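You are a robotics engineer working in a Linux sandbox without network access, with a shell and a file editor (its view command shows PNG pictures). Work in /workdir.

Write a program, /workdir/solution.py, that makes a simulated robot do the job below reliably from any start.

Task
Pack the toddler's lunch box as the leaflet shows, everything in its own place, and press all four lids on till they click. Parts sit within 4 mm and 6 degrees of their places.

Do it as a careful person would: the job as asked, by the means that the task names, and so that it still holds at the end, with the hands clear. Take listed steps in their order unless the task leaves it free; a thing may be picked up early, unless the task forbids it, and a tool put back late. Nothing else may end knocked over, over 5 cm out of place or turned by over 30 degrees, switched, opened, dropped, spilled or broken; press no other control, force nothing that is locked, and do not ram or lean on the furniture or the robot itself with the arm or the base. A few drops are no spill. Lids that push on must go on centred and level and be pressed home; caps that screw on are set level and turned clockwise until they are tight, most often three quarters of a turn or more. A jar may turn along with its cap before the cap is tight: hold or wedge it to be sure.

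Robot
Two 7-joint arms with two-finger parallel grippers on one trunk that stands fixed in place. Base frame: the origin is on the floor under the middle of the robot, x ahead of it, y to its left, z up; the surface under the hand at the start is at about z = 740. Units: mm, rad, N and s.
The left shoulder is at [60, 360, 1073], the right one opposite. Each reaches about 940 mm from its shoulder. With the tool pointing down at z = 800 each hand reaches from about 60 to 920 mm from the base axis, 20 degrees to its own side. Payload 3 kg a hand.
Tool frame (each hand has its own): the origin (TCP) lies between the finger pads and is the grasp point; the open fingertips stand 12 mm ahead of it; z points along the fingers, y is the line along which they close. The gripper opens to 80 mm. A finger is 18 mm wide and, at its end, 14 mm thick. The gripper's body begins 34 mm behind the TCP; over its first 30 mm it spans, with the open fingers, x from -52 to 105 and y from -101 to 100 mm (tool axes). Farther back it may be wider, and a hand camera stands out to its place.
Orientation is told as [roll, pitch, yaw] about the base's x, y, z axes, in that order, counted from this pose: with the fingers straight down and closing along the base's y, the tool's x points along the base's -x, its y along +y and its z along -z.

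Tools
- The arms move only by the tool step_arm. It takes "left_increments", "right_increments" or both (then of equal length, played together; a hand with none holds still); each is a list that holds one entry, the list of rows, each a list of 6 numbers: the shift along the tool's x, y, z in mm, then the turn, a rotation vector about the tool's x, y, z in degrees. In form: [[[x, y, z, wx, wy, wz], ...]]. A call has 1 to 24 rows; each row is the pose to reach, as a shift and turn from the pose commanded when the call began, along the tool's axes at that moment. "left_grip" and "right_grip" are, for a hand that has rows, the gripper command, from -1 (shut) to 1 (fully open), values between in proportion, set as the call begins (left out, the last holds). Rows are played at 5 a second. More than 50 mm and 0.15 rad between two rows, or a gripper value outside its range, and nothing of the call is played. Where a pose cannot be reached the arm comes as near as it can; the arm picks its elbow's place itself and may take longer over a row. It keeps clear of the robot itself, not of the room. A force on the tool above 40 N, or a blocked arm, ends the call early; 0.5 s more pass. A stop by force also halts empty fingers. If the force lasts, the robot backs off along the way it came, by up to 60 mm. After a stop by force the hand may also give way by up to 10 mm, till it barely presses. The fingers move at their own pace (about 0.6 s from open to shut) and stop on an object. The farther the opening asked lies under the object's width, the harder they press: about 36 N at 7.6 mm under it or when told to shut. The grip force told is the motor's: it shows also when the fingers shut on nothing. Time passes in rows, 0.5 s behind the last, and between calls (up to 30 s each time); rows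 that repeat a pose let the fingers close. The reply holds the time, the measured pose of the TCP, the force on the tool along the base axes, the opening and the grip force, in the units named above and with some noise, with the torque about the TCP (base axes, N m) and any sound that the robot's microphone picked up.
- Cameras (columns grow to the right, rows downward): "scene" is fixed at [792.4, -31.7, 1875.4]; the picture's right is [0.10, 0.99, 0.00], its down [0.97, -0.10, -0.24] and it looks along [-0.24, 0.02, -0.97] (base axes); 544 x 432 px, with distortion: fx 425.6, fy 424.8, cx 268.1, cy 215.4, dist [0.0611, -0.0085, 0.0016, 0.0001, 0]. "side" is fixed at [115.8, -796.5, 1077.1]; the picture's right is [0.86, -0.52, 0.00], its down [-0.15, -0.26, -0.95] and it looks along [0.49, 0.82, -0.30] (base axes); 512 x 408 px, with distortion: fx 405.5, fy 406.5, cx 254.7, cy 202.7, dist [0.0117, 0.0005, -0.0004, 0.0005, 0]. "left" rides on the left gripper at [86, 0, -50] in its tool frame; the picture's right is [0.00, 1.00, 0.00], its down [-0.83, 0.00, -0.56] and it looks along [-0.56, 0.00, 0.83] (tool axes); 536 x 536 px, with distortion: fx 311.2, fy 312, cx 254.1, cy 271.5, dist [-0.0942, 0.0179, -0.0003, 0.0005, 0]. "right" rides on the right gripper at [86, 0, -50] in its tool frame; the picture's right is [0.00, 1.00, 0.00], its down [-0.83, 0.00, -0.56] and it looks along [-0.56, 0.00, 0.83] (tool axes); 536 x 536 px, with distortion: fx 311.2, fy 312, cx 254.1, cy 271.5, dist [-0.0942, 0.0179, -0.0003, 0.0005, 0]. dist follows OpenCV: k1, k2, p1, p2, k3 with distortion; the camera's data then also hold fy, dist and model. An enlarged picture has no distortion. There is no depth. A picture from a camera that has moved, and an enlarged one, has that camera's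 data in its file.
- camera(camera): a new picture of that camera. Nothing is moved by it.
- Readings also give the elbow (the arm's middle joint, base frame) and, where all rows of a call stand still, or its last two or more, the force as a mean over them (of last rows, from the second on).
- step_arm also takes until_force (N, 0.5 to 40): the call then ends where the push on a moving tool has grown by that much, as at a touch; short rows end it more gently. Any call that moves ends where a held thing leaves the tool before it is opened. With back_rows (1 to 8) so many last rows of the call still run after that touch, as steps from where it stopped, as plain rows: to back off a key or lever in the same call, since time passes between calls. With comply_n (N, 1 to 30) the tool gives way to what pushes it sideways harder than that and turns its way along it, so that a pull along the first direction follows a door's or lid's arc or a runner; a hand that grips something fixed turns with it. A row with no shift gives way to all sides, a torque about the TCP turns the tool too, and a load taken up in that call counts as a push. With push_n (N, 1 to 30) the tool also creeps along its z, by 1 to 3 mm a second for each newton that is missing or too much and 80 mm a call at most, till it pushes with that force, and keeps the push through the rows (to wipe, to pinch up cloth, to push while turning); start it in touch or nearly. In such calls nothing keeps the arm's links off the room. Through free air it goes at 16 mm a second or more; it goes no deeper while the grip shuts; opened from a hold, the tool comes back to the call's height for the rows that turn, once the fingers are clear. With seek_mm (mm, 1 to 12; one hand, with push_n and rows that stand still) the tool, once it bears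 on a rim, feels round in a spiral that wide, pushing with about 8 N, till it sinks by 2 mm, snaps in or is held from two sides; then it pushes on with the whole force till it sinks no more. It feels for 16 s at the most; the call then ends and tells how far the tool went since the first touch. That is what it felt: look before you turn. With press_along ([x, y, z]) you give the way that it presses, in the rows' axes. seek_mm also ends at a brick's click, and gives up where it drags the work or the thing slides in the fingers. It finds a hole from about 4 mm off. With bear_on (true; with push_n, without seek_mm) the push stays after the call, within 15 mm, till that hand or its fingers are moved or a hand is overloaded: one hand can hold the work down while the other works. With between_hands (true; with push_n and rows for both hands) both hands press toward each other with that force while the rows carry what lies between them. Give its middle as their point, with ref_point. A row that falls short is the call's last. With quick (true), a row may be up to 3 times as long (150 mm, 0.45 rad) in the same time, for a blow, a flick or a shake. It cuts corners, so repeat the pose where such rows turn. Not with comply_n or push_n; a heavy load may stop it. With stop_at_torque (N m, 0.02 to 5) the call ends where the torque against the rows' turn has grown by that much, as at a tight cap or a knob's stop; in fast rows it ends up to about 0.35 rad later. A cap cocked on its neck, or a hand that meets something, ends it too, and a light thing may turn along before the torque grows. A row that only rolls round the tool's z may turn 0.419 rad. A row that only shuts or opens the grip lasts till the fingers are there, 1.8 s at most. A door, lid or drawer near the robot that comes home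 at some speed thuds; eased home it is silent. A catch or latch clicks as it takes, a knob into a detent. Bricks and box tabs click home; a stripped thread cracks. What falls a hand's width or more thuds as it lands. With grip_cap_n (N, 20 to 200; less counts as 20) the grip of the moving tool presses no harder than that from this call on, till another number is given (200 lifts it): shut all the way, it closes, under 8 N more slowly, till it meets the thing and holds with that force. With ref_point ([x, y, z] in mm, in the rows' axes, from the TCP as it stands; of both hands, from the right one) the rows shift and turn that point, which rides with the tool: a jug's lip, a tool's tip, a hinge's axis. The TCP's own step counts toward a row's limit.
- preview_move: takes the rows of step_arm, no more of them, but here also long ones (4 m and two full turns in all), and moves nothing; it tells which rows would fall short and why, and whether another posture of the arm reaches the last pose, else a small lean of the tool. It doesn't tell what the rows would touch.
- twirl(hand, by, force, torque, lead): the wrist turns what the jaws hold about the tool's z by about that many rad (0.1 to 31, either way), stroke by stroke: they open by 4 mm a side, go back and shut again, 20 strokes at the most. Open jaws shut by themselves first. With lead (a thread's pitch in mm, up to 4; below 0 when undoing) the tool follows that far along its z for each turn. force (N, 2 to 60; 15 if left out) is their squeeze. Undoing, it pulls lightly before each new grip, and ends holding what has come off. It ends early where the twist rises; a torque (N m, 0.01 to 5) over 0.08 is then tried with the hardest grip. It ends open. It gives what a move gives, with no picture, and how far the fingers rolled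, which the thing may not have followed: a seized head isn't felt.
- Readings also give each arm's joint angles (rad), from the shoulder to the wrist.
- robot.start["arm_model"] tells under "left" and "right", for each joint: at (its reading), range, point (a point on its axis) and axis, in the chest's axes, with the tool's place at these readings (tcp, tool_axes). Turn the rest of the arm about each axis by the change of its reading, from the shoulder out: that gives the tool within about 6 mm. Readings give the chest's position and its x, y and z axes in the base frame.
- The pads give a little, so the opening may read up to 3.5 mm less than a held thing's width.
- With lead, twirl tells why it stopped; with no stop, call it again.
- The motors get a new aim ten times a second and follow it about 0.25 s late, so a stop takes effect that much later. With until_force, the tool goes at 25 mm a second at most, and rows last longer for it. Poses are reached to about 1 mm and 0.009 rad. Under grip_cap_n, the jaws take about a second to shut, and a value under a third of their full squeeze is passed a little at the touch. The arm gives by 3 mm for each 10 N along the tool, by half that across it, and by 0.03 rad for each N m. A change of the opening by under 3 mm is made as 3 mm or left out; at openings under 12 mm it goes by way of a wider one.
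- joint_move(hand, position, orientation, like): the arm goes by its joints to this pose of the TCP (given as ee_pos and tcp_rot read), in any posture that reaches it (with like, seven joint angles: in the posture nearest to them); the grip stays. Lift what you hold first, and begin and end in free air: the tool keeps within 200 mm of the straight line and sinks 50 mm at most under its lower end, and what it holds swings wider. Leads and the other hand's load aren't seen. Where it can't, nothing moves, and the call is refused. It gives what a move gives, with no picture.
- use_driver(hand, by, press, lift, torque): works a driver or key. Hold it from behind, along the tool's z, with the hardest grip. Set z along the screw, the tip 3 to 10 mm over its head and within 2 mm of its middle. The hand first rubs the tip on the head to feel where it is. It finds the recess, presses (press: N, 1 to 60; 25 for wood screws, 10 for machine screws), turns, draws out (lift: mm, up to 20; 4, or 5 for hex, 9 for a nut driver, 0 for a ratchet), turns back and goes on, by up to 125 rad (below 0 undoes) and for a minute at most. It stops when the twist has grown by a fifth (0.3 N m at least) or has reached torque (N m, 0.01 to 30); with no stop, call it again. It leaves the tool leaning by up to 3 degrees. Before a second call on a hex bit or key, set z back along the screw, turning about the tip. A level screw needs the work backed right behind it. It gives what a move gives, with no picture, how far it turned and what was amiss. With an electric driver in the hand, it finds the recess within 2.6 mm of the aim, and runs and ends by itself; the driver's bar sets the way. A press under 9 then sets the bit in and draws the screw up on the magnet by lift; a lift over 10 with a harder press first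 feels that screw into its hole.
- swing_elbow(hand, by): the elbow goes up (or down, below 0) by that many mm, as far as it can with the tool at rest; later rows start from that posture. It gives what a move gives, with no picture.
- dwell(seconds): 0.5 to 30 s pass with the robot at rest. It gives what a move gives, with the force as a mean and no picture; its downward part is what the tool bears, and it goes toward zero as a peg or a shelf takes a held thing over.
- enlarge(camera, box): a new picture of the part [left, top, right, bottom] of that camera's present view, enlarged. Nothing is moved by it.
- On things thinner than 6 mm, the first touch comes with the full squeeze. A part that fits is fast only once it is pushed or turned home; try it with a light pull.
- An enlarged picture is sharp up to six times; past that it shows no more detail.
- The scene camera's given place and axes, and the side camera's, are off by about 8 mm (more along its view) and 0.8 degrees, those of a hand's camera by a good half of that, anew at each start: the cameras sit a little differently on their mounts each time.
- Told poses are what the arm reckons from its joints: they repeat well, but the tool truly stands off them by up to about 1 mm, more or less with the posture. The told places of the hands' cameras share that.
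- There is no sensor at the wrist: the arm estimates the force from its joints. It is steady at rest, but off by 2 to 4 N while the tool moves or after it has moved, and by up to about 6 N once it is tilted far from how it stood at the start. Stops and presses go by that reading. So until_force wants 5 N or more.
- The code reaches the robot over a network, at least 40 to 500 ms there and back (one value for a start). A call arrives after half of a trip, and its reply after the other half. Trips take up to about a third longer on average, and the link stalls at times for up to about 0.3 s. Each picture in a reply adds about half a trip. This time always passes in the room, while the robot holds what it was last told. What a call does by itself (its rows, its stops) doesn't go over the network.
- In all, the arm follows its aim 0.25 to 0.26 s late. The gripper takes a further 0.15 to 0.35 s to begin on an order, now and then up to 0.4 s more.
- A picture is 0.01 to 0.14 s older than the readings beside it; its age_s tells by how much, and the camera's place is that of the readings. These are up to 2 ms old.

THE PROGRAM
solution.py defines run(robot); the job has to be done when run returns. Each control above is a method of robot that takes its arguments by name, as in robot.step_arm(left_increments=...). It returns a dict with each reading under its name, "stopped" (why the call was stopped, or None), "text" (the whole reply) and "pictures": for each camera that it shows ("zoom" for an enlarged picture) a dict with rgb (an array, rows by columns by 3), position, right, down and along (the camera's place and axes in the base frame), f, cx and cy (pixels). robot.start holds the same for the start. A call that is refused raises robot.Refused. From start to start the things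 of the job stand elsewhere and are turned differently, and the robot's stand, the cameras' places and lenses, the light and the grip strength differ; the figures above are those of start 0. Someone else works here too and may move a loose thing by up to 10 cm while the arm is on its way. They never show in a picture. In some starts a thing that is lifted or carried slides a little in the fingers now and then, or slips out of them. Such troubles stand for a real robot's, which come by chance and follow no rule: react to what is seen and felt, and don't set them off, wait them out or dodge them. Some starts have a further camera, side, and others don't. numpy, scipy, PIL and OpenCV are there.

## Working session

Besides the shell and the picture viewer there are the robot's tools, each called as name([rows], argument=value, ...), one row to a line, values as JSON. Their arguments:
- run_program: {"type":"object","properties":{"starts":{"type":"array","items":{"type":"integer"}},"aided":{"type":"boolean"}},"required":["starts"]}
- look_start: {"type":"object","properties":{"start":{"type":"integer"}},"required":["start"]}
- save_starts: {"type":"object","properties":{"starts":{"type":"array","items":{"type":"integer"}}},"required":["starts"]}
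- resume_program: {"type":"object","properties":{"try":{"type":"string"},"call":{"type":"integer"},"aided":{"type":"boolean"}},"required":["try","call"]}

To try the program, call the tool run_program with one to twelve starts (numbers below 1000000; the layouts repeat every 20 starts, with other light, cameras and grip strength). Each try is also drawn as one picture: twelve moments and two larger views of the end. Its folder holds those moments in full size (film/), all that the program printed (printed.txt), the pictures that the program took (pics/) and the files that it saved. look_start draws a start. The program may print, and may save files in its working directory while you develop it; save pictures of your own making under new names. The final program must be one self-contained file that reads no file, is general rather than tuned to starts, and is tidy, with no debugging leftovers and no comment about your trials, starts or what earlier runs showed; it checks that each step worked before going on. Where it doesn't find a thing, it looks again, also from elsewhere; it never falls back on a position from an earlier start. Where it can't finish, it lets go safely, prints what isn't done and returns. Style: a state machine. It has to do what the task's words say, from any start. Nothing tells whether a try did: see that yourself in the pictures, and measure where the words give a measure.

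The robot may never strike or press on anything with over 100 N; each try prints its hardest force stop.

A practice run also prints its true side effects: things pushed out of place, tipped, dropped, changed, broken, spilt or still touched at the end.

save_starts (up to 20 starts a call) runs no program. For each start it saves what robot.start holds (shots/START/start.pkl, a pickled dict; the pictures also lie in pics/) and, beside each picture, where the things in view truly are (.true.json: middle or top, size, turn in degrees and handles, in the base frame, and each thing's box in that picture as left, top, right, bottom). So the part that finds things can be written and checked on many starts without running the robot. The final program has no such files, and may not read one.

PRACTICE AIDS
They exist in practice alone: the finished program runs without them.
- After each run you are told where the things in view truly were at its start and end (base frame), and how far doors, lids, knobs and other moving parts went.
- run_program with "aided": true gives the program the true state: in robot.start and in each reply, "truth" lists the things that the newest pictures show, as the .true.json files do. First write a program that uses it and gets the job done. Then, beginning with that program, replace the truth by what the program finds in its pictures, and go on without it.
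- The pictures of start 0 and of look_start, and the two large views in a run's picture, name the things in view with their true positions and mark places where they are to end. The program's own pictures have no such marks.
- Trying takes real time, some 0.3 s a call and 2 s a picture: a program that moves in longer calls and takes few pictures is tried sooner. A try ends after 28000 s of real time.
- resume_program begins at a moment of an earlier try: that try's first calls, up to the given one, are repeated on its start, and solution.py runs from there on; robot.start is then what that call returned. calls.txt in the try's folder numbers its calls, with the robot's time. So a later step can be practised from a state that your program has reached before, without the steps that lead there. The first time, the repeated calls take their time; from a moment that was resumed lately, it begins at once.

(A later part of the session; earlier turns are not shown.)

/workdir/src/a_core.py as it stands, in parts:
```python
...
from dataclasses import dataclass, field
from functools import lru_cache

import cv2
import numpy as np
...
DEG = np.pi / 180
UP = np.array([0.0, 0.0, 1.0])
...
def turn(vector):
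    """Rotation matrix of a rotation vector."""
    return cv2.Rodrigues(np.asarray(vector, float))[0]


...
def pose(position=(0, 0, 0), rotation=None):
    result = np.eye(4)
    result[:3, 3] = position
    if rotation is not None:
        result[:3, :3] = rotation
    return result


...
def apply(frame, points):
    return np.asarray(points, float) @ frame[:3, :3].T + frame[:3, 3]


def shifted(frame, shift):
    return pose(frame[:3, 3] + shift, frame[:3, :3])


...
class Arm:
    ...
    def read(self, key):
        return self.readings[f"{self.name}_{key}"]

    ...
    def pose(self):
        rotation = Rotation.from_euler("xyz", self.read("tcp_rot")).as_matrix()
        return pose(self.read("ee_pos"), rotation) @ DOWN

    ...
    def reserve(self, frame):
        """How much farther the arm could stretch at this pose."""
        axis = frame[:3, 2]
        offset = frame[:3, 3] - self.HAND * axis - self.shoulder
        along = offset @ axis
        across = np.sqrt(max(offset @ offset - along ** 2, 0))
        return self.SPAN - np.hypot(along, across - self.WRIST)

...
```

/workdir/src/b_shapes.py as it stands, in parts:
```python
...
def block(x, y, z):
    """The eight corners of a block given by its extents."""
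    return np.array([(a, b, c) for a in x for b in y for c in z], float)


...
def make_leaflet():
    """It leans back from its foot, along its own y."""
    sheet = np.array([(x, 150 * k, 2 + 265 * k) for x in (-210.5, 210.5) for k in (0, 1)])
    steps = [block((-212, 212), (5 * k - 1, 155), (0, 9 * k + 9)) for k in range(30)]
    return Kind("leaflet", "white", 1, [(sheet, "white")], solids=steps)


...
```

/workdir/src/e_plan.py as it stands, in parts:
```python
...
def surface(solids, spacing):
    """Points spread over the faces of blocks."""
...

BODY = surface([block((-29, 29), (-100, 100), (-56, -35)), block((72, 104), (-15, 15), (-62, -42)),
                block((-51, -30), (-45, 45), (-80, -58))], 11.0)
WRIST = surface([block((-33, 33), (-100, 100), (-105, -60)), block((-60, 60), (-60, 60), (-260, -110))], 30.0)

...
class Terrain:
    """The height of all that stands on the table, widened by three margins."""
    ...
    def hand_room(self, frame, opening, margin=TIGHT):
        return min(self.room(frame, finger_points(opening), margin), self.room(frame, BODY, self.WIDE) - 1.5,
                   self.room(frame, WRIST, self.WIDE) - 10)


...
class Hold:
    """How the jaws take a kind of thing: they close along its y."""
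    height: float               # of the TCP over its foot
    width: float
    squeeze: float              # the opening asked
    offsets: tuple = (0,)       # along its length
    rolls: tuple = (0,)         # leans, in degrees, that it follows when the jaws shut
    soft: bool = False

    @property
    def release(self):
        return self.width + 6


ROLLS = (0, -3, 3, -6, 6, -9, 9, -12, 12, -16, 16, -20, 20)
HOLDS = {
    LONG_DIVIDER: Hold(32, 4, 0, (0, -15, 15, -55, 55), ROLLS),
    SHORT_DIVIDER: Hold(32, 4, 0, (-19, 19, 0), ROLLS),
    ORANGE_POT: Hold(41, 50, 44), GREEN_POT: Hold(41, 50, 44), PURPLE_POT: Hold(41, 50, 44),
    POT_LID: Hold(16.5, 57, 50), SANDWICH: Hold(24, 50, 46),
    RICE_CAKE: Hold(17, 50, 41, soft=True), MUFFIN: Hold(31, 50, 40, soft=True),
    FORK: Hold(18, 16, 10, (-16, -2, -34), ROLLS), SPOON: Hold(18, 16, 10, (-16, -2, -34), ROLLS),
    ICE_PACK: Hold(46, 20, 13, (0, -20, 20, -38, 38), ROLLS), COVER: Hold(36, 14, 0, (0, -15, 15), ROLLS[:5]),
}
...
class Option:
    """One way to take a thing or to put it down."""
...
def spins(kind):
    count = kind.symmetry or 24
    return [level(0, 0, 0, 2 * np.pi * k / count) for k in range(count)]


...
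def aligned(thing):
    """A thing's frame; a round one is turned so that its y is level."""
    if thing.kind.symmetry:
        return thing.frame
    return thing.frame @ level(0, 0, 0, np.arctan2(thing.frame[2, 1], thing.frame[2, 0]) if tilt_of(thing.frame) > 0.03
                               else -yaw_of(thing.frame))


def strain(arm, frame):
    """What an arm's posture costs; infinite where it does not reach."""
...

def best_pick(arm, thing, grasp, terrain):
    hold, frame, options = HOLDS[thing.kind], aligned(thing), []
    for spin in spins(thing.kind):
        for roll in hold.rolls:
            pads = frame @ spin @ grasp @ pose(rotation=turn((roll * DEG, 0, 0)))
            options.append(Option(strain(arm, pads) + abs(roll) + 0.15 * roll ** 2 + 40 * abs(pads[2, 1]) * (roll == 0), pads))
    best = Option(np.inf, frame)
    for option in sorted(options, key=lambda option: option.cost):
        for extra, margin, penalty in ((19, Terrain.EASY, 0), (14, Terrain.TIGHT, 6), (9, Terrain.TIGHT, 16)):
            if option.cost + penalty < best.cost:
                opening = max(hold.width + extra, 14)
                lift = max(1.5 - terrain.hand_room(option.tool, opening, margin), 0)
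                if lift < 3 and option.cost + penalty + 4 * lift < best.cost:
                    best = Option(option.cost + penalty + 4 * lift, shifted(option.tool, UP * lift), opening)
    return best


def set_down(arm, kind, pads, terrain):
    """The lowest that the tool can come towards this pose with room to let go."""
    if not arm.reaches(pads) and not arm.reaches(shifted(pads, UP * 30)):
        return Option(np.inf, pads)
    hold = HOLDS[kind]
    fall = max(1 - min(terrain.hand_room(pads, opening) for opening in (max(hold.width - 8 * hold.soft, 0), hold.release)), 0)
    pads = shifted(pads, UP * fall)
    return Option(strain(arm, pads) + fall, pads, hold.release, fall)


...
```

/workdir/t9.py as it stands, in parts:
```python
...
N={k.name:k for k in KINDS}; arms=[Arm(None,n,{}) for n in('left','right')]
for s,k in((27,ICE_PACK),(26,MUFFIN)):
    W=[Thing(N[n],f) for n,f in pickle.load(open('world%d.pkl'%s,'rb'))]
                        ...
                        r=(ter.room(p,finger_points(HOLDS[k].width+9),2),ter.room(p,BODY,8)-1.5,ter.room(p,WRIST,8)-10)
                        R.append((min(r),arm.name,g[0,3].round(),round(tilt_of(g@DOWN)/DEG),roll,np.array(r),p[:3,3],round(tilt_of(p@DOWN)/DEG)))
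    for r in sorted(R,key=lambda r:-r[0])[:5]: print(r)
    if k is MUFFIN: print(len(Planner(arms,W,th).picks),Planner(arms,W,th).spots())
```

```bash
cd /workdir && python3 - <<'EOF'
s=open('src/b_shapes.py').read()
s=s.replace("steps = [block((-212, 212), (5 * k - 1, 155), (0, 9 * k + 9)) for k in range(30)]","steps = [block((-208, 208), (2.5 * k + 4, 155), (0, 4.5 * k + 4.5)) for k in range(60)]")
open('src/b_shapes.py','w').write(s)
s=open('src/e_plan.py').read()
a=s.index("def best_pick"); b=s.index("def set_down")
s=s[:a]+'''def best_pick(arm, thing, grasp, terrain):
    """The best tool pose from which the shutting jaws bring a thing into this grasp."""
    hold, frame, options = HOLDS[thing.kind], aligned(thing), []
    for spin in spins(thing.kind):
        exact = frame @ spin @ grasp
        if abs(exact[2, 1]) < 0.45 and exact[2, 2] < -0.5 and arm.reserve(exact) > -70:
            for roll, skew in product(hold.rolls, hold.skews):
                pads = exact @ pose(rotation=turn((roll * DEG, 0, skew * DEG)))
                cost = abs(roll) + 0.15 * roll ** 2 + 1.5 * abs(skew) + 30 * abs(exact[2, 1])
                options.append(Option(strain(arm, pads) + cost, pads))
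    spare = np.clip(thing.kind.size[2] + 6 - hold.height, 1.5, 5)
    best = Option(np.inf, frame)
    for option in sorted(options, key=lambda option: option.cost):
        for extra, margin, penalty in ((19, Terrain.EASY, 0), (14, Terrain.TIGHT, 6), (9, Terrain.TIGHT, 16)):
            if option.cost + penalty < best.cost:
                opening = max(hold.width + extra, 14)
                lift = max(1.5 - terrain.hand_room(option.tool, opening, margin), 0)
                if lift < spare and option.cost + penalty + 3 * lift < best.cost:
                    best = Option(option.cost + penalty + 3 * lift, shifted(option.tool, UP * lift), opening)
    return best


'''+s[b:]
s=s.replace("""    rolls: tuple = (0,)         # leans, in degrees, that it follows when the jaws shut
""","""    rolls: tuple = (0,)         # leans and
    skews: tuple = (0,)         # turns of the hand, in degrees, that it follows when the jaws shut
""")
s=s.replace("MUFFIN: Hold(31, 50, 40, soft=True)","MUFFIN: Hold(31, 50, 40, skews=(0, -8, 8, -16, 16), soft=True)")
s=s.replace("SANDWICH: Hold(24, 50, 46)","SANDWICH: Hold(24, 50, 46, (0, -8, 8), ROLLS[:5])")
open('src/e_plan.py','w').write(s)
s=open('src/a_core.py').read()
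s=s.replace("from functools import lru_cache\n","from functools import lru_cache\nfrom itertools import product\n")
open('src/a_core.py','w').write(s)
EOF
python3 t8.py 21 26 27 34 | cut -c1-400
```

```text
--- 21 [695. -49.]
long divider  | l c33 [867. 200.] pick t9 c33 o23 g(0,p0) place z776 fall 0
fork  | r c65 [ 542. -129.] pick t6 c16 o35 g(-2,p0) place z809 fall 47
spoon  | l c94 [537.  14.] pick t3 c13 o35 g(-16,p0) place z768 fall 0 VIA [640. 200. 750.] t0 | l c50 [640. 200.] pick t0 c2 o35 g(-16,p0) place z809 fall 47
ice pack  | l c56 [856.  25.] pick t16 c6 o39 g(-40,p16) place z811 fall 21
box lid  | r c19 [ 893. -423.] pick t8 c6 o33 g(-16,p8) place z823 fall 0
7s
--- 26 [683.  46.]
purple pot  | r c23 [ 641. -229.] pick t8 c2 o69 g(-1,p8) place z794 fall 9
muffin  | l c127 [670. 187.] pick t3 c27 o64 g(7,p72) place z785 fall 0 VIA [640. 360. 750.] t24 | l c19 [640. 360.] pick t0 c0 o69 g(0,p0) place z793 fall 18
rice cake  | l c54 [853.  78.] pick t16 c11 o69 g(2,p16) place z797 fall 19
fork  | r c75 [550. -28.] pick t6 c26 o30 g(-2,p0) place z809 fall 47
ice pack  | r c40 [847. -35.] pick t8 c4 o39 g(-39,p8) place z810 fall 20
8s
--- 27 [703.  31.]
purple pot  | r c23 [ 549. -349.] pick t8 c2 o69 g(-1,p8) place z794 fall 9
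muffin  | l c77 [934. 301.] pick t32 c15 o69 g(4,p32) place z781 fall 0 VIA [640. 360. 750.] t0 | l c19 [640. 360.] pick t0 c0 o69 g(0,p0) place z793 fall 18
fork  | r c66 [519. -43.] pick t3 c18 o35 g(-16,p0) place z809 fall 47
spoon  | l c76 [545. 108.] pick t6 c18 o35 g(-34,p0) place z809 fall 47
ice pack  NONE
7s
--- 34 [695.   2.]
long divider  | l c48 [880. 236.] pick t12 c46 o18 g(15,p0) place z776 fall 0
orange pot  | r c53 [ 880. -106.] pick t24 c9 o69 g(-3,p24) place z796 fall 10
fork  | r c85 [566. -62.] pick t6 c36 o25 g(-2,p0) place z809 fall 47
spoon  | l c72 [551.  88.] pick t6 c14 o35 g(-34,p0) place z809 fall 47
ice pack  | l c63 [860.  42.] pick t16 c14 o39 g(-40,p16) place z811 fall 21
7s
```

```bash
cd /workdir && sed -i 's/for s,k in((27,ICE_PACK),(26,MUFFIN))/for s,k in((27,ICE_PACK),(34,LONG_DIVIDER))/; s/p\[:3,3\],round/p[:3,3],round(arm.reserve(p)),round/; s/r:-r\[0\])\[:5\]/r:-r[0])[:7]/' t9.py && python3 t9.py | sed 's/np.float64//g; s/array//g'
```

```text
[('box lid', ([ 795., -246.]), 91), ('cutting board', ([648., 336.]), 88), ('lunch box', ([703.,  31.]), -177), ('leaflet', ([940.,  11.]), -95), ('rack', ([810., 326.]), 92), ('ice pack', ([854.,  29.]), 66)]
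((-7.106523824181181), 'right', (-41.0), 24, 3, ([ 3., -7., 21.]), ([838.,  -9., 787.]), 2, 24)
((-12.317897407058581), 'right', (-41.0), 24, 6, ([  1., -12.,  20.]), ([838.,  -9., 787.]), 8, 25)
((-13.291576278271464), 'right', (-41.0), 24, 9, ([-12., -13.,  19.]), ([838.,  -9., 787.]), 12, 26)
((-15.88089793580832), 'right', (-40.0), 16, 12, ([-16.,  -0.,  25.]), ([838.,  -8., 787.]), 3, 20)
((-16.381383117501628), 'right', (-41.0), 24, 12, ([-16., -14.,  18.]), ([838.,  -9., 787.]), 17, 27)
((-16.629999906282137), 'right', (-40.0), 16, 16, ([-17.,  -2.,  23.]), ([838.,  -8., 787.]), 9, 22)
((-17.093297243702068), 'right', (-41.0), 24, 16, ([-17., -16.,  16.]), ([838.,  -9., 787.]), 22, 29)
[('lunch box', ([695.,   2.]), -180), ('box lid', ([ 865., -381.]), 62), ('cutting board', ([640., 298.]), 90), ('leaflet', ([941.,  14.]), -91), ('rack', ([845., 239.]), 85), ('long divider', ([880., 236.]), 85), ('ice pack', ([860.,  42.]), 27)]
((-17.091836009582266), 'left', (-55.0), 0, -12, ([-17.,  30.,  48.]), ([885., 291., 778.]), 8, 12)
((-17.091836009582266), 'left', (55.0), 0, 12, ([-17.,  30.,  48.]), ([885., 291., 778.]), 8, 12)
((-17.093568888706386), 'left', (-15.0), 0, -12, ([-17.,  30.,  48.]), ([881., 251., 778.]), 7, 12)
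((-17.093568888706386), 'left', (15.0), 0, 12, ([-17.,  30.,  48.]), ([881., 251., 778.]), 7, 12)
((-17.094218718377988), 'left', (0.0), 0, 12, ([-17.,  30.,  48.]), ([880., 236., 778.]), 6, 12)
((-17.094218718377988), 'left', (0.0), 0, -12, ([-17.,  30.,  48.]), ([880., 236., 778.]), 6, 12)
((-17.094868548049476), 'left', (-15.0), 0, 12, ([-17.,  30.,  48.]), ([879., 221., 778.]), 5, 12)
```

```bash
cd /workdir && python3 - <<'EOF'
s=open('src/e_plan.py').read()
a=s.index("BODY = surface"); b=s.index("WRIST = surface")
s=s[:a]+'''CAMERA = pose((86, 0, -50), turn((0, -34 * DEG, 0)))
BODY = np.vstack([surface([block((-29, 29), (-100, 100), (-56, -35)), block((-51, -30), (-45, 45), (-80, -58))], 11.0),
                  apply(CAMERA, surface([block((-12, 12), (-12, 12), (-18, 0))], 9.0))])
'''+s[b:]
s=s.replace("(0, -20, 20, -38, 38)","(0, -18, 18, -34, 34, -47, 47)")
open('src/e_plan.py','w').write(s)
EOF
python3 t8.py 27 34 21| grep -E "ice|---|NONE|^[0-9]" | cut -c1-400
```

```text
--- 27 [703.  31.]
ice pack  | r c90 [854.  29.] pick t24 c28 o34 g(-50,p24) place z812 fall 21
7s
--- 34 [695.   2.]
ice pack  | r c64 [860.  42.] pick t16 c15 o34 g(-49,p16) place z811 fall 21
8s
--- 21 [695. -49.]
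ice pack  | l c45 [856.  25.] pick t8 c6 o39 g(-48,p8) place z810 fall 20
7s
```

```bash
cd /workdir; ls; ls src; wc -l src/*; cat src/a_core.py
```

```text
a.png
b.png
board.png
c.png
col.py
collect.py
cover.png
data.py
devlib.py
geo.py
leaf.png
leaf.py
leafref.png
m.py
meas.py
meas2.py
pics
runs
shots
shp.py
shp2.py
solution.py
src
start0
t1.py
t2.py
t3.py
t4.py
t5.py
t6.py
t7.py
t8.py
t9.py
tr.py
vt.py
world20.pkl
world21.pkl
world22.pkl
world23.pkl
world24.pkl
world25.pkl
world26.pkl
world27.pkl
world28.pkl
world29.pkl
world31.pkl
world34.pkl
world38.pkl
a_core.py
b_shapes.py
c_vision.py
d_search.py
e_plan.py
  193 src/a_core.py
  140 src/b_shapes.py
  296 src/c_vision.py
  134 src/d_search.py
  266 src/e_plan.py
 1029 total
"""Packs a toddler's lunch box as its leaflet shows, with two arms and their hand cameras.

The program is a state machine (class Packer). It calibrates both hand cameras on the box,
surveys the table, and takes each part through find, plan, grasp, carry, set, press and check.
Poses are 4 x 4 matrices in the base frame; lengths are in mm, angles in rad, forces in N.
"""
from dataclasses import dataclass, field
from functools import lru_cache
from itertools import product

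import cv2
import numpy as np
from scipy.spatial.transform import Rotation

TABLE = 740.0
DEG = np.pi / 180
UP = np.array([0.0, 0.0, 1.0])


# ----------------------------------------------------------------------------- geometry

def turn(vector):
    """Rotation matrix of a rotation vector."""
    return cv2.Rodrigues(np.asarray(vector, float))[0]


def turn_vector(matrix):
    return Rotation.from_matrix(matrix).as_rotvec()


def pose(position=(0, 0, 0), rotation=None):
    result = np.eye(4)
    result[:3, 3] = position
    if rotation is not None:
        result[:3, :3] = rotation
    return result


def level(x, y, z, yaw=0.0):
    return pose((x, y, z), turn((0, 0, yaw)))


def inverse(frame):
    return pose(-frame[:3, :3].T @ frame[:3, 3], frame[:3, :3].T)


def apply(frame, points):
    return np.asarray(points, float) @ frame[:3, :3].T + frame[:3, 3]


def shifted(frame, shift):
    return pose(frame[:3, 3] + shift, frame[:3, :3])


def raised_to(frame, height):
    return shifted(frame, UP * (height - frame[2, 3]))


def unit(vector):
    return vector / (np.linalg.norm(vector, axis=-1, keepdims=True) + 1e-12)


def wrap(angle, period=2 * np.pi):
    return (angle + period / 2) % period - period / 2


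def lean_of(axis):
    """The horizontal rotation vector that takes the vertical to this axis."""
    across = np.array([-axis[1], axis[0], 0.0])
    return unit(across) * np.arctan2(np.linalg.norm(across), axis[2])


def tilt_of(frame):
    return np.arccos(np.clip(frame[2, 2], -1, 1))


def yaw_of(frame):
    upright = turn(-lean_of(frame[:3, 2])) @ frame[:3, :3]
    return np.arctan2(upright[1, 0], upright[0, 0])


def gap(first, second):
    """Horizontal distance between two poses."""
    return np.linalg.norm(first[:2, 3] - second[:2, 3])


def disc(radius):
    return cv2.getStructuringElement(cv2.MORPH_ELLIPSE, (2 * radius + 1,) * 2)


DOWN = pose(rotation=np.diag([-1.0, 1.0, -1.0]))


def tool(position, yaw, lean=(0, 0, 0)):
    """Tool pose with the fingers down, turned by yaw and then leant by a rotation vector."""
    return pose(position, turn(lean) @ turn((0, 0, yaw))) @ DOWN


# ----------------------------------------------------------------------------- arms

class Fault(Exception):
    """A step did not work; the state machine decides what follows."""


class Arm:
    """One arm: what it can reach, its straight moves and its gripper."""

    HAND, WRIST, UPPER_ARM, FOREARM, SPAN = 207.0, 88.0, 327.0, 393.0, 715.0

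    def __init__(self, robot, name, readings):
        self.robot, self.name, self.readings = robot, name, readings
        self.side = 1 if name == "left" else -1
        self.shoulder = np.array([60.0, 360.0 * self.side, 1073.0])
        self.home = tool((380, 440 * self.side, 1060), 0)
        self.mount = np.zeros(6)

    def read(self, key):
        return self.readings[f"{self.name}_{key}"]

    @property
    def pose(self):
        rotation = Rotation.from_euler("xyz", self.read("tcp_rot")).as_matrix()
        return pose(self.read("ee_pos"), rotation) @ DOWN

    def bearing(self, position):
        offset = position - self.shoulder
        return np.arctan2(offset[1], offset[0])

    def twist(self, frame):
        """The hand's turn from the middle of the last joint's range."""
        return wrap(yaw_of(frame @ DOWN) - self.bearing(frame[:3, 3]) + self.side * 45 * DEG)

    def reserve(self, frame):
        """How much farther the arm could stretch at this pose."""
        axis = frame[:3, 2]
        offset = frame[:3, 3] - self.HAND * axis - self.shoulder
        along = offset @ axis
        across = np.sqrt(max(offset @ offset - along ** 2, 0))
        return self.SPAN - np.hypot(along, across - self.WRIST)

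    def wrist_bend(self, frame):
        """About how far the hand is bent in from the line of the forearm."""
        offset = frame[:3, 3] - self.HAND * frame[:3, 2] - self.shoulder
        outward = unit(offset * (1, 1, 0))
        across, rise = offset @ outward - self.WRIST, offset[2]
        span = np.hypot(across, rise)
        opening = np.arccos(np.clip((self.FOREARM ** 2 + span ** 2 - self.UPPER_ARM ** 2) / (2 * self.FOREARM * span), -1, 1))
        return 78 * DEG + np.arctan2(rise, across) - opening - np.arcsin(frame[:3, 2] @ outward)

    def reaches(self, frame):
        return (0 < self.reserve(frame) < 540 and abs(self.twist(frame)) < 157 * DEG
                and self.wrist_bend(frame) > -22 * DEG)

    def line(self, start, end, step):
        """Poses from start to end, turning the way that the last joint allows."""
        ends = []
        for frame in (start, end):
            yaw = self.twist(frame) + self.bearing(frame[:3, 3]) - self.side * 45 * DEG
            ends.append(np.r_[frame[:3, 3], yaw, lean_of(-frame[:3, 2])])
        change = ends[1] - ends[0]
        angle = abs(change[3]) + np.linalg.norm(change[4:])
        count = int(np.ceil(max(np.linalg.norm(change[:3]) / step, angle / 0.135, 1)))
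        values = ends[0] + np.arange(1, count + 1)[:, None] / count * change
        return [tool(value[:3], value[3], value[4:]) for value in values]

    def rows(self, frames):
        steps = inverse(self.pose) @ np.array(frames)
        return [[*map(float, step[:3, 3]), *map(float, turn_vector(step[:3, :3]) / DEG)] for step in steps]

    def call(self, rows, **options):
        reply = self.robot.step_arm(**{f"{self.name}_increments": [rows]}, **options)
        self.readings.update(reply)
        return reply

    def move(self, *goals, step=45.0, **options):
        """Goes through the goals in straight lines; returns why it stopped early, or None."""
        frames, start = [], self.pose
        for goal in goals:
            frames += self.line(start, goal, step)
            start = goal
        frames.append(start)
        for first in range(0, len(frames), 24):
            reply = self.call(self.rows(frames[first:first + 24]), **options)
            if reply["stopped"]:
                return reply["stopped"]
            if "out of reach" in reply["text"] and np.linalg.norm(
                    self.pose[:3, 3] - frames[first:first + 24][-1][:3, 3]) > 3:
                return "out of reach"
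        return None

    def grip(self, opening, rows=3):
        """Drives the jaws to this opening with the arm at rest."""
        return self.call([[0.0] * 6] * rows, **{f"{self.name}_grip": float(np.clip(opening / 40 - 1, -1, 1))})
```

```bash
cd /workdir; cat src/b_shapes.py; cat src/c_vision.py
```

```text
# ----------------------------------------------------------------------------- the parts

def ring(length, width, radius, z, steps=6):
    """A rectangle with round corners (a circle if the radius is half its size) at height z."""
    angles = np.linspace(0, np.pi / 2, steps)
    corners = []
    for quarter, (sx, sy) in enumerate([(1, 1), (-1, 1), (-1, -1), (1, -1)]):
        a = angles + quarter * np.pi / 2
        corners.append(np.c_[sx * (length / 2 - radius) + radius * np.cos(a),
                             sy * (width / 2 - radius) + radius * np.sin(a), np.full(steps, z)])
    return np.vstack(corners)


def circle(radius, z):
    return ring(2 * radius, 2 * radius, radius, z, 13)


def slab(length, width, height, corner, edge, at=(0, 0, 0)):
    """Surface points of an upright block or disc with rounded edges, its foot at `at`."""
    rings = []
    for angle in np.linspace(0, np.pi / 2, 4):
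        inset, rise = edge * (1 - np.cos(angle)), edge * (1 - np.sin(angle))
        for z in (rise, height - rise):
            rings.append(ring(length - 2 * inset, width - 2 * inset, max(corner - inset, 0), z,
                              13 if corner > 10 else 4))
    return np.vstack(rings) + at


def block(x, y, z):
    """The eight corners of a block given by its extents."""
    return np.array([(a, b, c) for a in x for b in y for c in z], float)


def lying(points, rotation):
    """The frame of a body that is turned by a rotation vector and rests on the level z = 0."""
    frame = pose(rotation=turn(rotation))
    placed = apply(frame, points)
    return shifted(frame, -np.r_[(placed.min(0) + placed.max(0))[:2] / 2, placed[:, 2].min()])


@dataclass(eq=False)
class Kind:
    """A sort of thing. Its frame stands in the middle of its foot, x along its length."""
    name: str
    colour: str
    symmetry: int                               # equal turns about z; 0 for round
    hulls: list                                 # convex bodies that show: (points, colour)
    faces: list = field(default_factory=list)   # flat faces, anticlockwise: (points, colour)
    solids: list = None                         # convex bodies that hide things and stop the hand
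    count: int = 1
    falls: tuple = ()                           # turns to the other ways in which it can lie

    def __post_init__(self):
        self.solids = self.solids or [points for points, _ in self.hulls]
        self.points = np.vstack([points for points, _ in self.hulls])
        self.centres = [(points.min(0) + points.max(0)) / 2 for points, _ in self.hulls]
        self.size = np.ptp(self.points, axis=0)
        self.middle = np.array([0, 0, self.size[2] / 2])
        self.rests = [np.eye(4)] + [lying(self.points, np.array(fall) * DEG) for fall in self.falls]


def make_pot(colour):
    body = np.vstack([circle(21.8, 0), circle(23, 3.5), circle(25, 38)])
    return Kind(f"{colour} pot", colour, 0, [(body, colour)])


def make_disc(name, diameter, height, edge, count):
    return Kind(name, "white", 0, [(slab(diameter, diameter, height, diameter / 2, edge), "white")],
                [(circle(diameter / 2 - 0.15, height - 0.7 * edge), "white")], count=count)


def make_divider(name, colour, length, count):
    body = np.vstack([ring(length - 8, 4, 0, 0, 1), ring(length, 4, 0, 5, 1), ring(length, 4, 0, 36, 1)])
    return Kind(name, colour, 2, [(body, colour)], count=count)


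def make_fork():
    handle, head = slab(63, 16.5, 15.5, 3.3, 3.3, (-20.5, 0, 0)), slab(30, 22, 4, 1.5, 1.5, (37, 0, 4.8))
    return Kind("fork", "pink", 1, [(handle, "pink"), (head, "pink")])


def make_spoon():
    handle = slab(63, 16.5, 15.5, 3.3, 3.3, (-20.5, 0, 0))
    bowl = [circle(12 * np.cos(a), 9.3 - 6.7 * np.sin(a)) * (1.2, 1, 1) + (37.3, 0, 0) for a in (0, 0.4, 0.8, 1.2)]
    return Kind("spoon", "red", 1, [(handle, "red"), (np.vstack(bowl), "red")])


def make_sandwich():
    jam = np.array([[25, -22, 9.7], [25, 22, 9.7], [25, 22, 14], [25, -22, 14]])
    faces = [(apply(level(0, 0, 0, k * np.pi / 2), jam), "jam") for k in range(4)]
    return Kind("sandwich", "bread", 4, [(slab(50, 50, 22, 3, 2.5), "bread")], faces, count=2)


def make_muffin():
    dome = [circle(25.3 * np.cos(a), 25.5 + 16 * np.sin(a)) for a in np.radians([0, 15, 30, 45, 60, 75, 88])]
    case = np.vstack([circle(17.8, 0), circle(24.3, 25.3)])
    return Kind("muffin", "brown", 0, [(np.vstack(dome), "brown"), (case, "white")], falls=([0, 75, 0],))


def make_box():
    body = np.vstack([ring(170.5, 236.5, 4, 0.3), ring(172, 238, 5, 3), ring(172, 238, 5, RIM - 1),
                      ring(170.8, 236.8, 4.4, RIM)])
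    walls = [block((s * 83, s * 86), (-119, 119), (0, RIM)) for s in (-1, 1)]
    walls += [block((-86, 86), (s * 116, s * 119), (0, RIM)) for s in (-1, 1)]
    return Kind("lunch box", "blue", 1, [(body, "blue")], solids=walls + PARTITIONS)


def make_cover():
    plate = slab(245.5, 180, 13, 8, 5)
    return Kind("box lid", "lime", 2, [(plate, "lime")], solids=[plate, block((-45, 45), (-7, 7), (13, 38))])


def make_leaflet():
    """It leans back from its foot, along its own y."""
    sheet = np.array([(x, 150 * k, 2 + 265 * k) for x in (-210.5, 210.5) for k in (0, 1)])
    steps = [block((-208, 208), (2.5 * k + 4, 155), (0, 4.5 * k + 4.5)) for k in range(60)]
    return Kind("leaflet", "white", 1, [(sheet, "white")], solids=steps)


FLOOR, RIM, SLOTS = 4.0, 56.0, (-36, 0, 36)
PARTITIONS = [block((47, 50), (-116, 116), (0, 40)), block((-83, 47), (-90, -87), (0, 40)),
              block((50, 83), (-1.5, 1.5), (0, 40))]
BOX, COVER, LEAFLET = make_box(), make_cover(), make_leaflet()
BOARD = Kind("cutting board", "wood", 2, [(slab(250, 165, 10, 4, 3), "wood")])
RACK = Kind("rack", "tan", 2, [(slab(170, 106, 6, 1, 1), "tan")],
            solids=[block((-85, 85), (-53, 53), (0, 6))] + [
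                block((-50, 50), (y + s * 3, y + s * 9), (0, 17)) for y in SLOTS for s in (-1, 1)])
LONG_DIVIDER = make_divider("long divider", "lime", 201, 1)
SHORT_DIVIDER = make_divider("short divider", "yellow", 128, 2)
ORANGE_POT, GREEN_POT, PURPLE_POT = (make_pot(colour) for colour in ("orange", "green", "purple"))
POT_LID = make_disc("pot lid", 56.7, 11.3, 1.5, 3)
RICE_CAKE = make_disc("rice cake", 50, 16, 2.8, 2)
SANDWICH, MUFFIN, FORK, SPOON = make_sandwich(), make_muffin(), make_fork(), make_spoon()
ICE_PACK = Kind("ice pack", "ice", 2, [(slab(118.3, 20.2, 45.6, 3.7, 3.7), "ice")])
SUPPORTS, DIVIDERS = (BOARD, RACK), (LONG_DIVIDER, SHORT_DIVIDER)
PARTS = (LONG_DIVIDER, SHORT_DIVIDER, ORANGE_POT, GREEN_POT, PURPLE_POT, POT_LID, RICE_CAKE, SANDWICH, MUFFIN,
         FORK, SPOON, ICE_PACK)
KINDS = (BOX, LEAFLET, COVER) + SUPPORTS + PARTS


# ----------------------------------------------------------------------------- seeing

# colour: middle of its hues, their half range, least and greatest saturation
COLOURS = {
    "blue": (216, 14, 0.45, 2), "lime": (79, 15, 0.45, 2), "green": (110, 20, 0.4, 2),
    "yellow": (46, 11, 0.68, 2), "orange": (19, 11, 0.68, 2), "brown": (20, 11, 0.48, 2),
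    "red": (2, 11, 0.5, 2), "jam": (358, 22, 0.42, 2), "pink": (338, 17, 0.25, 0.8),
    "purple": (255, 30, 0.35, 2), "ice": (187, 20, 0.17, 0.65), "wood": (35, 11, 0.3, 0.75),
    "tan": (25, 11, 0.42, 0.9),
    "bread": (48, 10, 0.16, 0.7), "white": (45, 400, -1, 0.3),
}
PALE = ("white", "bread")


def hand_blocks(opening):
    """The gripper's body, pads and fingers in the tool frame."""
    half = opening / 2
    blocks = [block((-32, 32), (-101, 101), (-64, -34))]
    for s in (-1, 1):
        blocks += [block((-9, 9), (s * half, s * (half + 14)), (-9, 12)),
                   block((-11, 11), (s * (half + 4), s * (half + 21)), (-16, -9)),
                   block((-11, 11), (s * (half + 8), s * (half + 27)), (-34, -16))]
    return blocks


def hidden(eye, points, frame, solids, swell=0.0):
    """Which points the bounding blocks of some solids hide from the eye."""
    start = apply(inverse(frame), eye)
    rays = apply(inverse(frame), points) - start + 1e-9
    near = (np.array([solid.min(0) for solid in solids])[:, None] - swell - start) / rays
    far = (np.array([solid.max(0) for solid in solids])[:, None] + swell - start) / rays
    enter, leave = np.minimum(near, far).max(2), np.maximum(near, far).min(2)
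    return np.any((enter < leave) & (leave > 0) & (enter < 1 - (1.5 + 2 * swell) / np.linalg.norm(rays, axis=1)), axis=0)


class View:
    """A hand camera's picture with the pose of the camera and of its tool."""

    def __init__(self, picture, tool_pose, opening, mount, balance):
        axes = np.array([picture["right"], picture["down"], picture["along"]]).T
        self.told = pose(picture["position"], turn(turn_vector(axes)))
        self.tool, self.hand = tool_pose, hand_blocks(opening)
        self.focal = np.array([picture["f"], picture.get("fy", picture["f"])])
        self.centre = np.array([picture["cx"], picture["cy"]])
        self.dist = np.array(picture.get("dist", np.zeros(5)), float)
        self.raw = picture["rgb"]
        self.limit = np.array(self.raw.shape[1::-1]) - 1
        self.remount(mount)
        self.rebalance(balance)

    def remount(self, mount):
        self.frame = self.told @ pose(mount[:3], turn(mount[3:]))
        self.eye = self.frame[:3, 3]

    def rebalance(self, balance):
        self.image = cv2.GaussianBlur((self.raw / balance).astype(np.float32), (0, 0), 0.8)
        self.hsv = cv2.cvtColor(self.image / 255, cv2.COLOR_RGB2HSV)
        self.maps = {}

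    def project(self, points):
        """Pixels and depths of points in the base frame."""
        local = (points - self.eye) @ self.frame[:3, :3]
        depth = np.maximum(local[:, 2], 1.0)
        x, y = np.clip(local[:, :2] / depth[:, None], -1.5, 1.5).T
        k1, k2, p1, p2, k3 = self.dist
        r = x * x + y * y
        gain = 1 + r * (k1 + r * (k2 + r * k3))
        bent = np.c_[x * gain + 2 * p1 * x * y + p2 * (r + 2 * x * x), y * gain + p1 * (r + 2 * y * y) + 2 * p2 * x * y]
        return bent * self.focal + self.centre, depth

    def sees(self, points, margin=4):
        """Which points lie in the picture and not behind the robot's own hand."""
        pixels, depth = self.project(points)
        inside = (depth > 20) & np.all((pixels > margin) & (pixels < self.limit - margin), axis=1)
        return inside & ~hidden(self.eye, points, self.tool, self.hand, 1.0)

    def field(self):
        """1 for the pixels that show the room, 0 for those of the hand and of the picture's border."""
        if "field" not in self.maps:
            rows, columns = np.mgrid[:self.limit[1] + 1:4, :self.limit[0] + 1:4]
            flat = cv2.undistortPoints(((np.c_[columns.ravel(), rows.ravel()] - self.centre) / self.focal)[:, None],
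                                       np.eye(3), self.dist)[:, 0]
            seen = self.sees(apply(self.frame, 500 * np.c_[flat, np.ones(len(flat))])).reshape(rows.shape)
            self.maps["field"] = cv2.resize(cv2.erode(seen.astype(np.float32), np.ones((3, 3))), self.raw.shape[1::-1])
        return self.maps["field"]

    def sample(self, image, pixels):
        return cv2.remap(image, pixels.astype(np.float32), None, cv2.INTER_LINEAR, borderMode=cv2.BORDER_REPLICATE)

    def likeness(self, colour):
        """For each pixel, from 0 to 1, how well it has this colour."""
        if colour not in self.maps:
            middle, spread, least, most = COLOURS[colour]
            hue, saturation, value = cv2.split(self.hsv)
            terms = [(spread - abs(wrap(hue - middle, 360))) / 6, (saturation - least) / 0.12,
                     (most - saturation) / 0.12, (value - 0.04) / 0.04]
            self.maps[colour] = np.clip(np.min(terms, axis=0) + 0.5, 0, 1).astype(np.float32)
        return self.maps[colour]

    def contrast(self, colour):
        """A map that falls where a thing of this colour ends; pale things end where it gets darker."""
        if colour not in PALE:
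            return self.likeness(colour)
        if (colour, "pale") not in self.maps:
            self.maps[colour, "pale"] = 0.8 * np.log(self.image[..., 1:] + 12).sum(2) + 0.8 * self.likeness(colour)
        return self.maps[colour, "pale"]


def along_polygon(corners, spacing):
    """Evenly spread points on a closed polygon, and its direction at each."""
    sides = np.roll(corners, -1, axis=0) - corners
    lengths = np.linalg.norm(sides, axis=1)
    ends = np.cumsum(lengths)
    marks = np.arange(spacing / 2, ends[-1], spacing)
    index = np.searchsorted(ends, marks)
    direction = unit(sides[index])
    return corners[index] + direction * (marks - ends[index] + lengths[index])[:, None], direction


def outline(kind, frame, view, screens=()):
    """The edges that a thing should show: per colour, its points, their pixels, outward normals and depths."""
    eye = apply(inverse(frame), view.eye)
    gaze = unit(kind.points.mean(0) - eye)
    across = unit(np.cross(gaze, [0.31, 0.95, 0.05]))
    axes = np.array([across, np.cross(gaze, across), gaze]).T

    def flat(points):
        local = (points - eye) @ axes
        return (100 * local[:, :2] / np.maximum(local[:, 2:], 1.0)).astype(np.float32)

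    loops = [(points[cv2.convexHull(flat(points), returnPoints=False)[::-1, 0]], colour) for points, colour in kind.hulls]
    bodies = len(loops)
    for points, colour in kind.faces:
        normal = unit(np.cross(points - points[0], np.roll(points, -1, axis=0) - points[0]).sum(0))
        seen = flat(points) * np.float32(view.focal[0] / 100)
        if normal @ (eye - points.mean(0)) > 0 and cv2.contourArea(seen) > 1.8 * cv2.arcLength(seen, True):
            loops.append((points, colour))
    result = []
    for number, (corners, colour) in enumerate(loops):
        points, direction = along_polygon(corners, np.clip(max(kind.size) / 30, 2.0, 4.0))
        placed = apply(frame, points)
        keep = view.sees(placed)
        for other in range(bodies if number < bodies else 0):
            if np.linalg.norm(kind.centres[other] - eye) < np.linalg.norm(kind.centres[number] - eye):
                border = flat(loops[other][0])
                sides = unit(np.roll(border, -1, axis=0) - border)
                offsets = flat(points)[:, None] - border
                keep &= (offsets[..., 1] * sides[:, 0] - offsets[..., 0] * sides[:, 1]).max(1) > 0.05
        for screen in screens:
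            keep &= ~hidden(view.eye, placed, screen.frame, screen.kind.solids, 0.5)
        if keep.any():
            pixels, depth = view.project(placed[keep])
            tangent = unit(view.project(apply(frame, points[keep] + 0.2 * direction[keep]))[0] - pixels)
            result.append((colour, points[keep], pixels, np.c_[-tangent[:, 1], tangent[:, 0]], depth))
    return result


def match(kind, frame, view, reach, screens=()):
    """Finds, within reach (mm) of each outline point, the edge in the picture.

    Returns rows of: the point (3), its edge's pixel (2), the normal (2), mm per pixel, the edge's
    clearness from 0 to 1, and its offset in pixels.
    """
    found = [np.zeros((0, 10))]
    for colour, points, pixels, normals, depth in outline(kind, frame, view, screens):
        scale = depth / view.focal[0]
        span = np.clip(reach / scale, 2.0, 40.0)
        steps = np.arange(-int(span.max()) - 4, int(span.max()) + 5.0)
        line = pixels[:, None] + normals[:, None] * steps[:, None]
        aside = 1.3 * normals[:, None, ::-1] * (1, -1)
        colours = sum(view.sample(view.image, line + k * aside) for k in (-1, 0, 1)) / 3
        inside = view.sample(view.contrast(colour), line)
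        change = (colours[:, 2:] - colours[:, :-2]) / 2
        if colour not in PALE:
            change -= 0.85 * change.mean(2, keepdims=True)
        slope = np.linalg.norm(change, axis=2)
        slope, before, after = slope[:, 2:-2], slope[:, 1:-3], slope[:, 3:-1]
        light = (colours[:, 1:-5] + colours[:, 5:-1]).max(2) / 2 + 25
        fall = np.clip((inside[:, :-6] + inside[:, 1:-5] - inside[:, 5:-1] - inside[:, 6:]) / 2, 0, 1)
        clear = np.minimum(slope / light / 0.035, 1) * (0.2 + 0.8 * np.minimum(2 * fall, 1))
        offset = steps[3:-3] + np.clip((before - after) / (2 * (before + after - 2 * slope) - 1e-6), -0.5, 0.5)
        peak = (slope >= before) & (slope > after) & (abs(offset) <= span[:, None])
        merit = peak * clear * (slope / light) ** 0.3 * np.exp(-(offset / span[:, None]) ** 2)
        best = np.arange(len(points)), merit.argmax(1)
        found.append(np.c_[points, pixels + normals * offset[best][:, None], normals, scale,
                           clear[best] * peak[best], offset[best]])
    return np.vstack(found)


def misses(edges, frame, view):
    """How far, in pixels, a thing's outline lies from the edges found."""
    return ((view.project(apply(frame, edges[:, :3]))[0] - edges[:, 3:5]) * edges[:, 5:7]).sum(1)


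def adjust(residuals, nudges, weights, tolerance, prior):
    """Robust Gauss-Newton: the small change of parameters that makes residuals and prior least."""
    change = np.zeros(len(nudges))
    base, base_prior = residuals(change), prior(change)
    trials = np.diag(nudges)
    slopes = np.array([residuals(trial) - base for trial in trials]).T
    prior_slopes = np.array([prior(trial) - base_prior for trial in trials]).T
    for _ in range(6):
        weight = weights / (1 + ((base + slopes @ change) / tolerance) ** 2) ** 2
        normal = slopes.T @ (slopes * weight[:, None]) + prior_slopes.T @ prior_slopes + 1e-7 * np.eye(len(change))
        change = -np.linalg.solve(normal, slopes.T @ (weight * base) + prior_slopes.T @ base_prior)
    return change * nudges


def moved(frame, change, about):
    """A frame shifted by change[:3] and turned by change[3:] about a point of its own."""
    pivot, rotation = apply(frame, about), turn(change[3:])
    return pose(pivot + change[:3] - rotation @ pivot, rotation) @ frame


@dataclass(eq=False)
class Thing:
    kind: Kind
    frame: np.ndarray
    score: float = 0.0      # the share of its outline that the pictures bear out
    seen: int = 0           # how many outline points were in view

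    @property
    def middle(self):
        return apply(self.frame, self.kind.middle)

    @property
    def footprint(self):
        return cv2.convexHull(apply(self.frame, self.kind.points)[:, :2].astype(np.float32))

    @property
    def trust(self):
        """The score, less where little of the outline was in view."""
        return self.score * self.seen / (self.seen + 60)


def fit(kind, frame, views, prior, reaches=(8, 6, 4, 3, 2, 1.5), screens=()):
    """Moves a thing from this frame until its outline lies on the edges in the views.

    prior(frame) gives further residuals that say where the thing can be.
    """
    for reach in reaches:
        sets = [(match(kind, frame, view, reach, screens), view) for view in views]
        edges = np.vstack([found for found, _ in sets])
        if len(edges) < 8:
            return Thing(kind, frame)
        change = adjust(
            lambda c: np.concatenate([misses(found, moved(frame, c, kind.middle), view) for found, view in sets]),
            np.array([0.05] * 3 + [0.001] * 3), 0.3 * edges[:, 8], np.maximum(0.6 * reach / edges[:, 7], 1.2),
            lambda c: prior(moved(frame, c, kind.middle)))
        frame = moved(frame, change, kind.middle)
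    edges = np.vstack([match(kind, frame, view, 2.0, screens) for view in views])
    near = abs(edges[:, 9]) < np.maximum(1.0 / edges[:, 7], 1.2)
    return Thing(kind, frame, float((near * edges[:, 8]).sum() / max(len(edges), 30)), len(edges))


def resting(kind, start, height=0.3, lean=0.001):
    """Prior for a thing that keeps the height and the lean of its start, within these slacks."""
    level_of = apply(start, kind.middle)[2]
    return lambda frame: np.r_[(apply(frame, kind.middle)[2] - level_of) / height, (frame[2, :3] - start[2, :3]) / lean]


def calibrate(views, box_frame):
    """The error of a hand camera's told pose, and the box's frame, from views of the box."""
    mount = np.zeros(6)
    spread = np.array([5, 5, 5, 0.01, 0.01, 0.01])

    def placed(change):
        for view in views:
            view.remount(mount + change[:6])
        return moved(box_frame, np.r_[change[6:8], 0, 0, 0, change[8]], np.zeros(3))

    def residuals(change):
        frame = placed(change)
        return np.concatenate([misses(found, frame, view) for found, view in sets])

    for reach in (14, 10, 6, 4, 3, 2, 2):
        sets = [(match(BOX, box_frame, view, reach), view) for view in views]
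        edges = np.vstack([found for found, _ in sets])
        change = adjust(residuals, np.array([0.05] * 3 + [2e-4] * 3 + [0.05, 0.05, 5e-4]), 0.3 * edges[:, 8],
                        np.maximum(0.6 * reach / edges[:, 7], 1.0), lambda c: (mount + c[:6]) / spread)
        box_frame = placed(change)
        mount = mount + change[:6]
    return mount, box_frame


def table_colour(views):
    """The colour cast of a camera: the tint of the grey table top in its pictures."""
    tints = []
    for view in views:
        pixels = view.raw[:int(0.6 * view.limit[1]):4, ::4].reshape(-1, 3).astype(float)
        top = pixels.max(1)
        grey = (np.ptp(pixels, axis=1) < 0.35 * top) & (top > 60) & (top < 190)
        tints.append(pixels[grey] / pixels[grey].mean(1, keepdims=True))
    return np.median(np.vstack(tints), axis=0)
```

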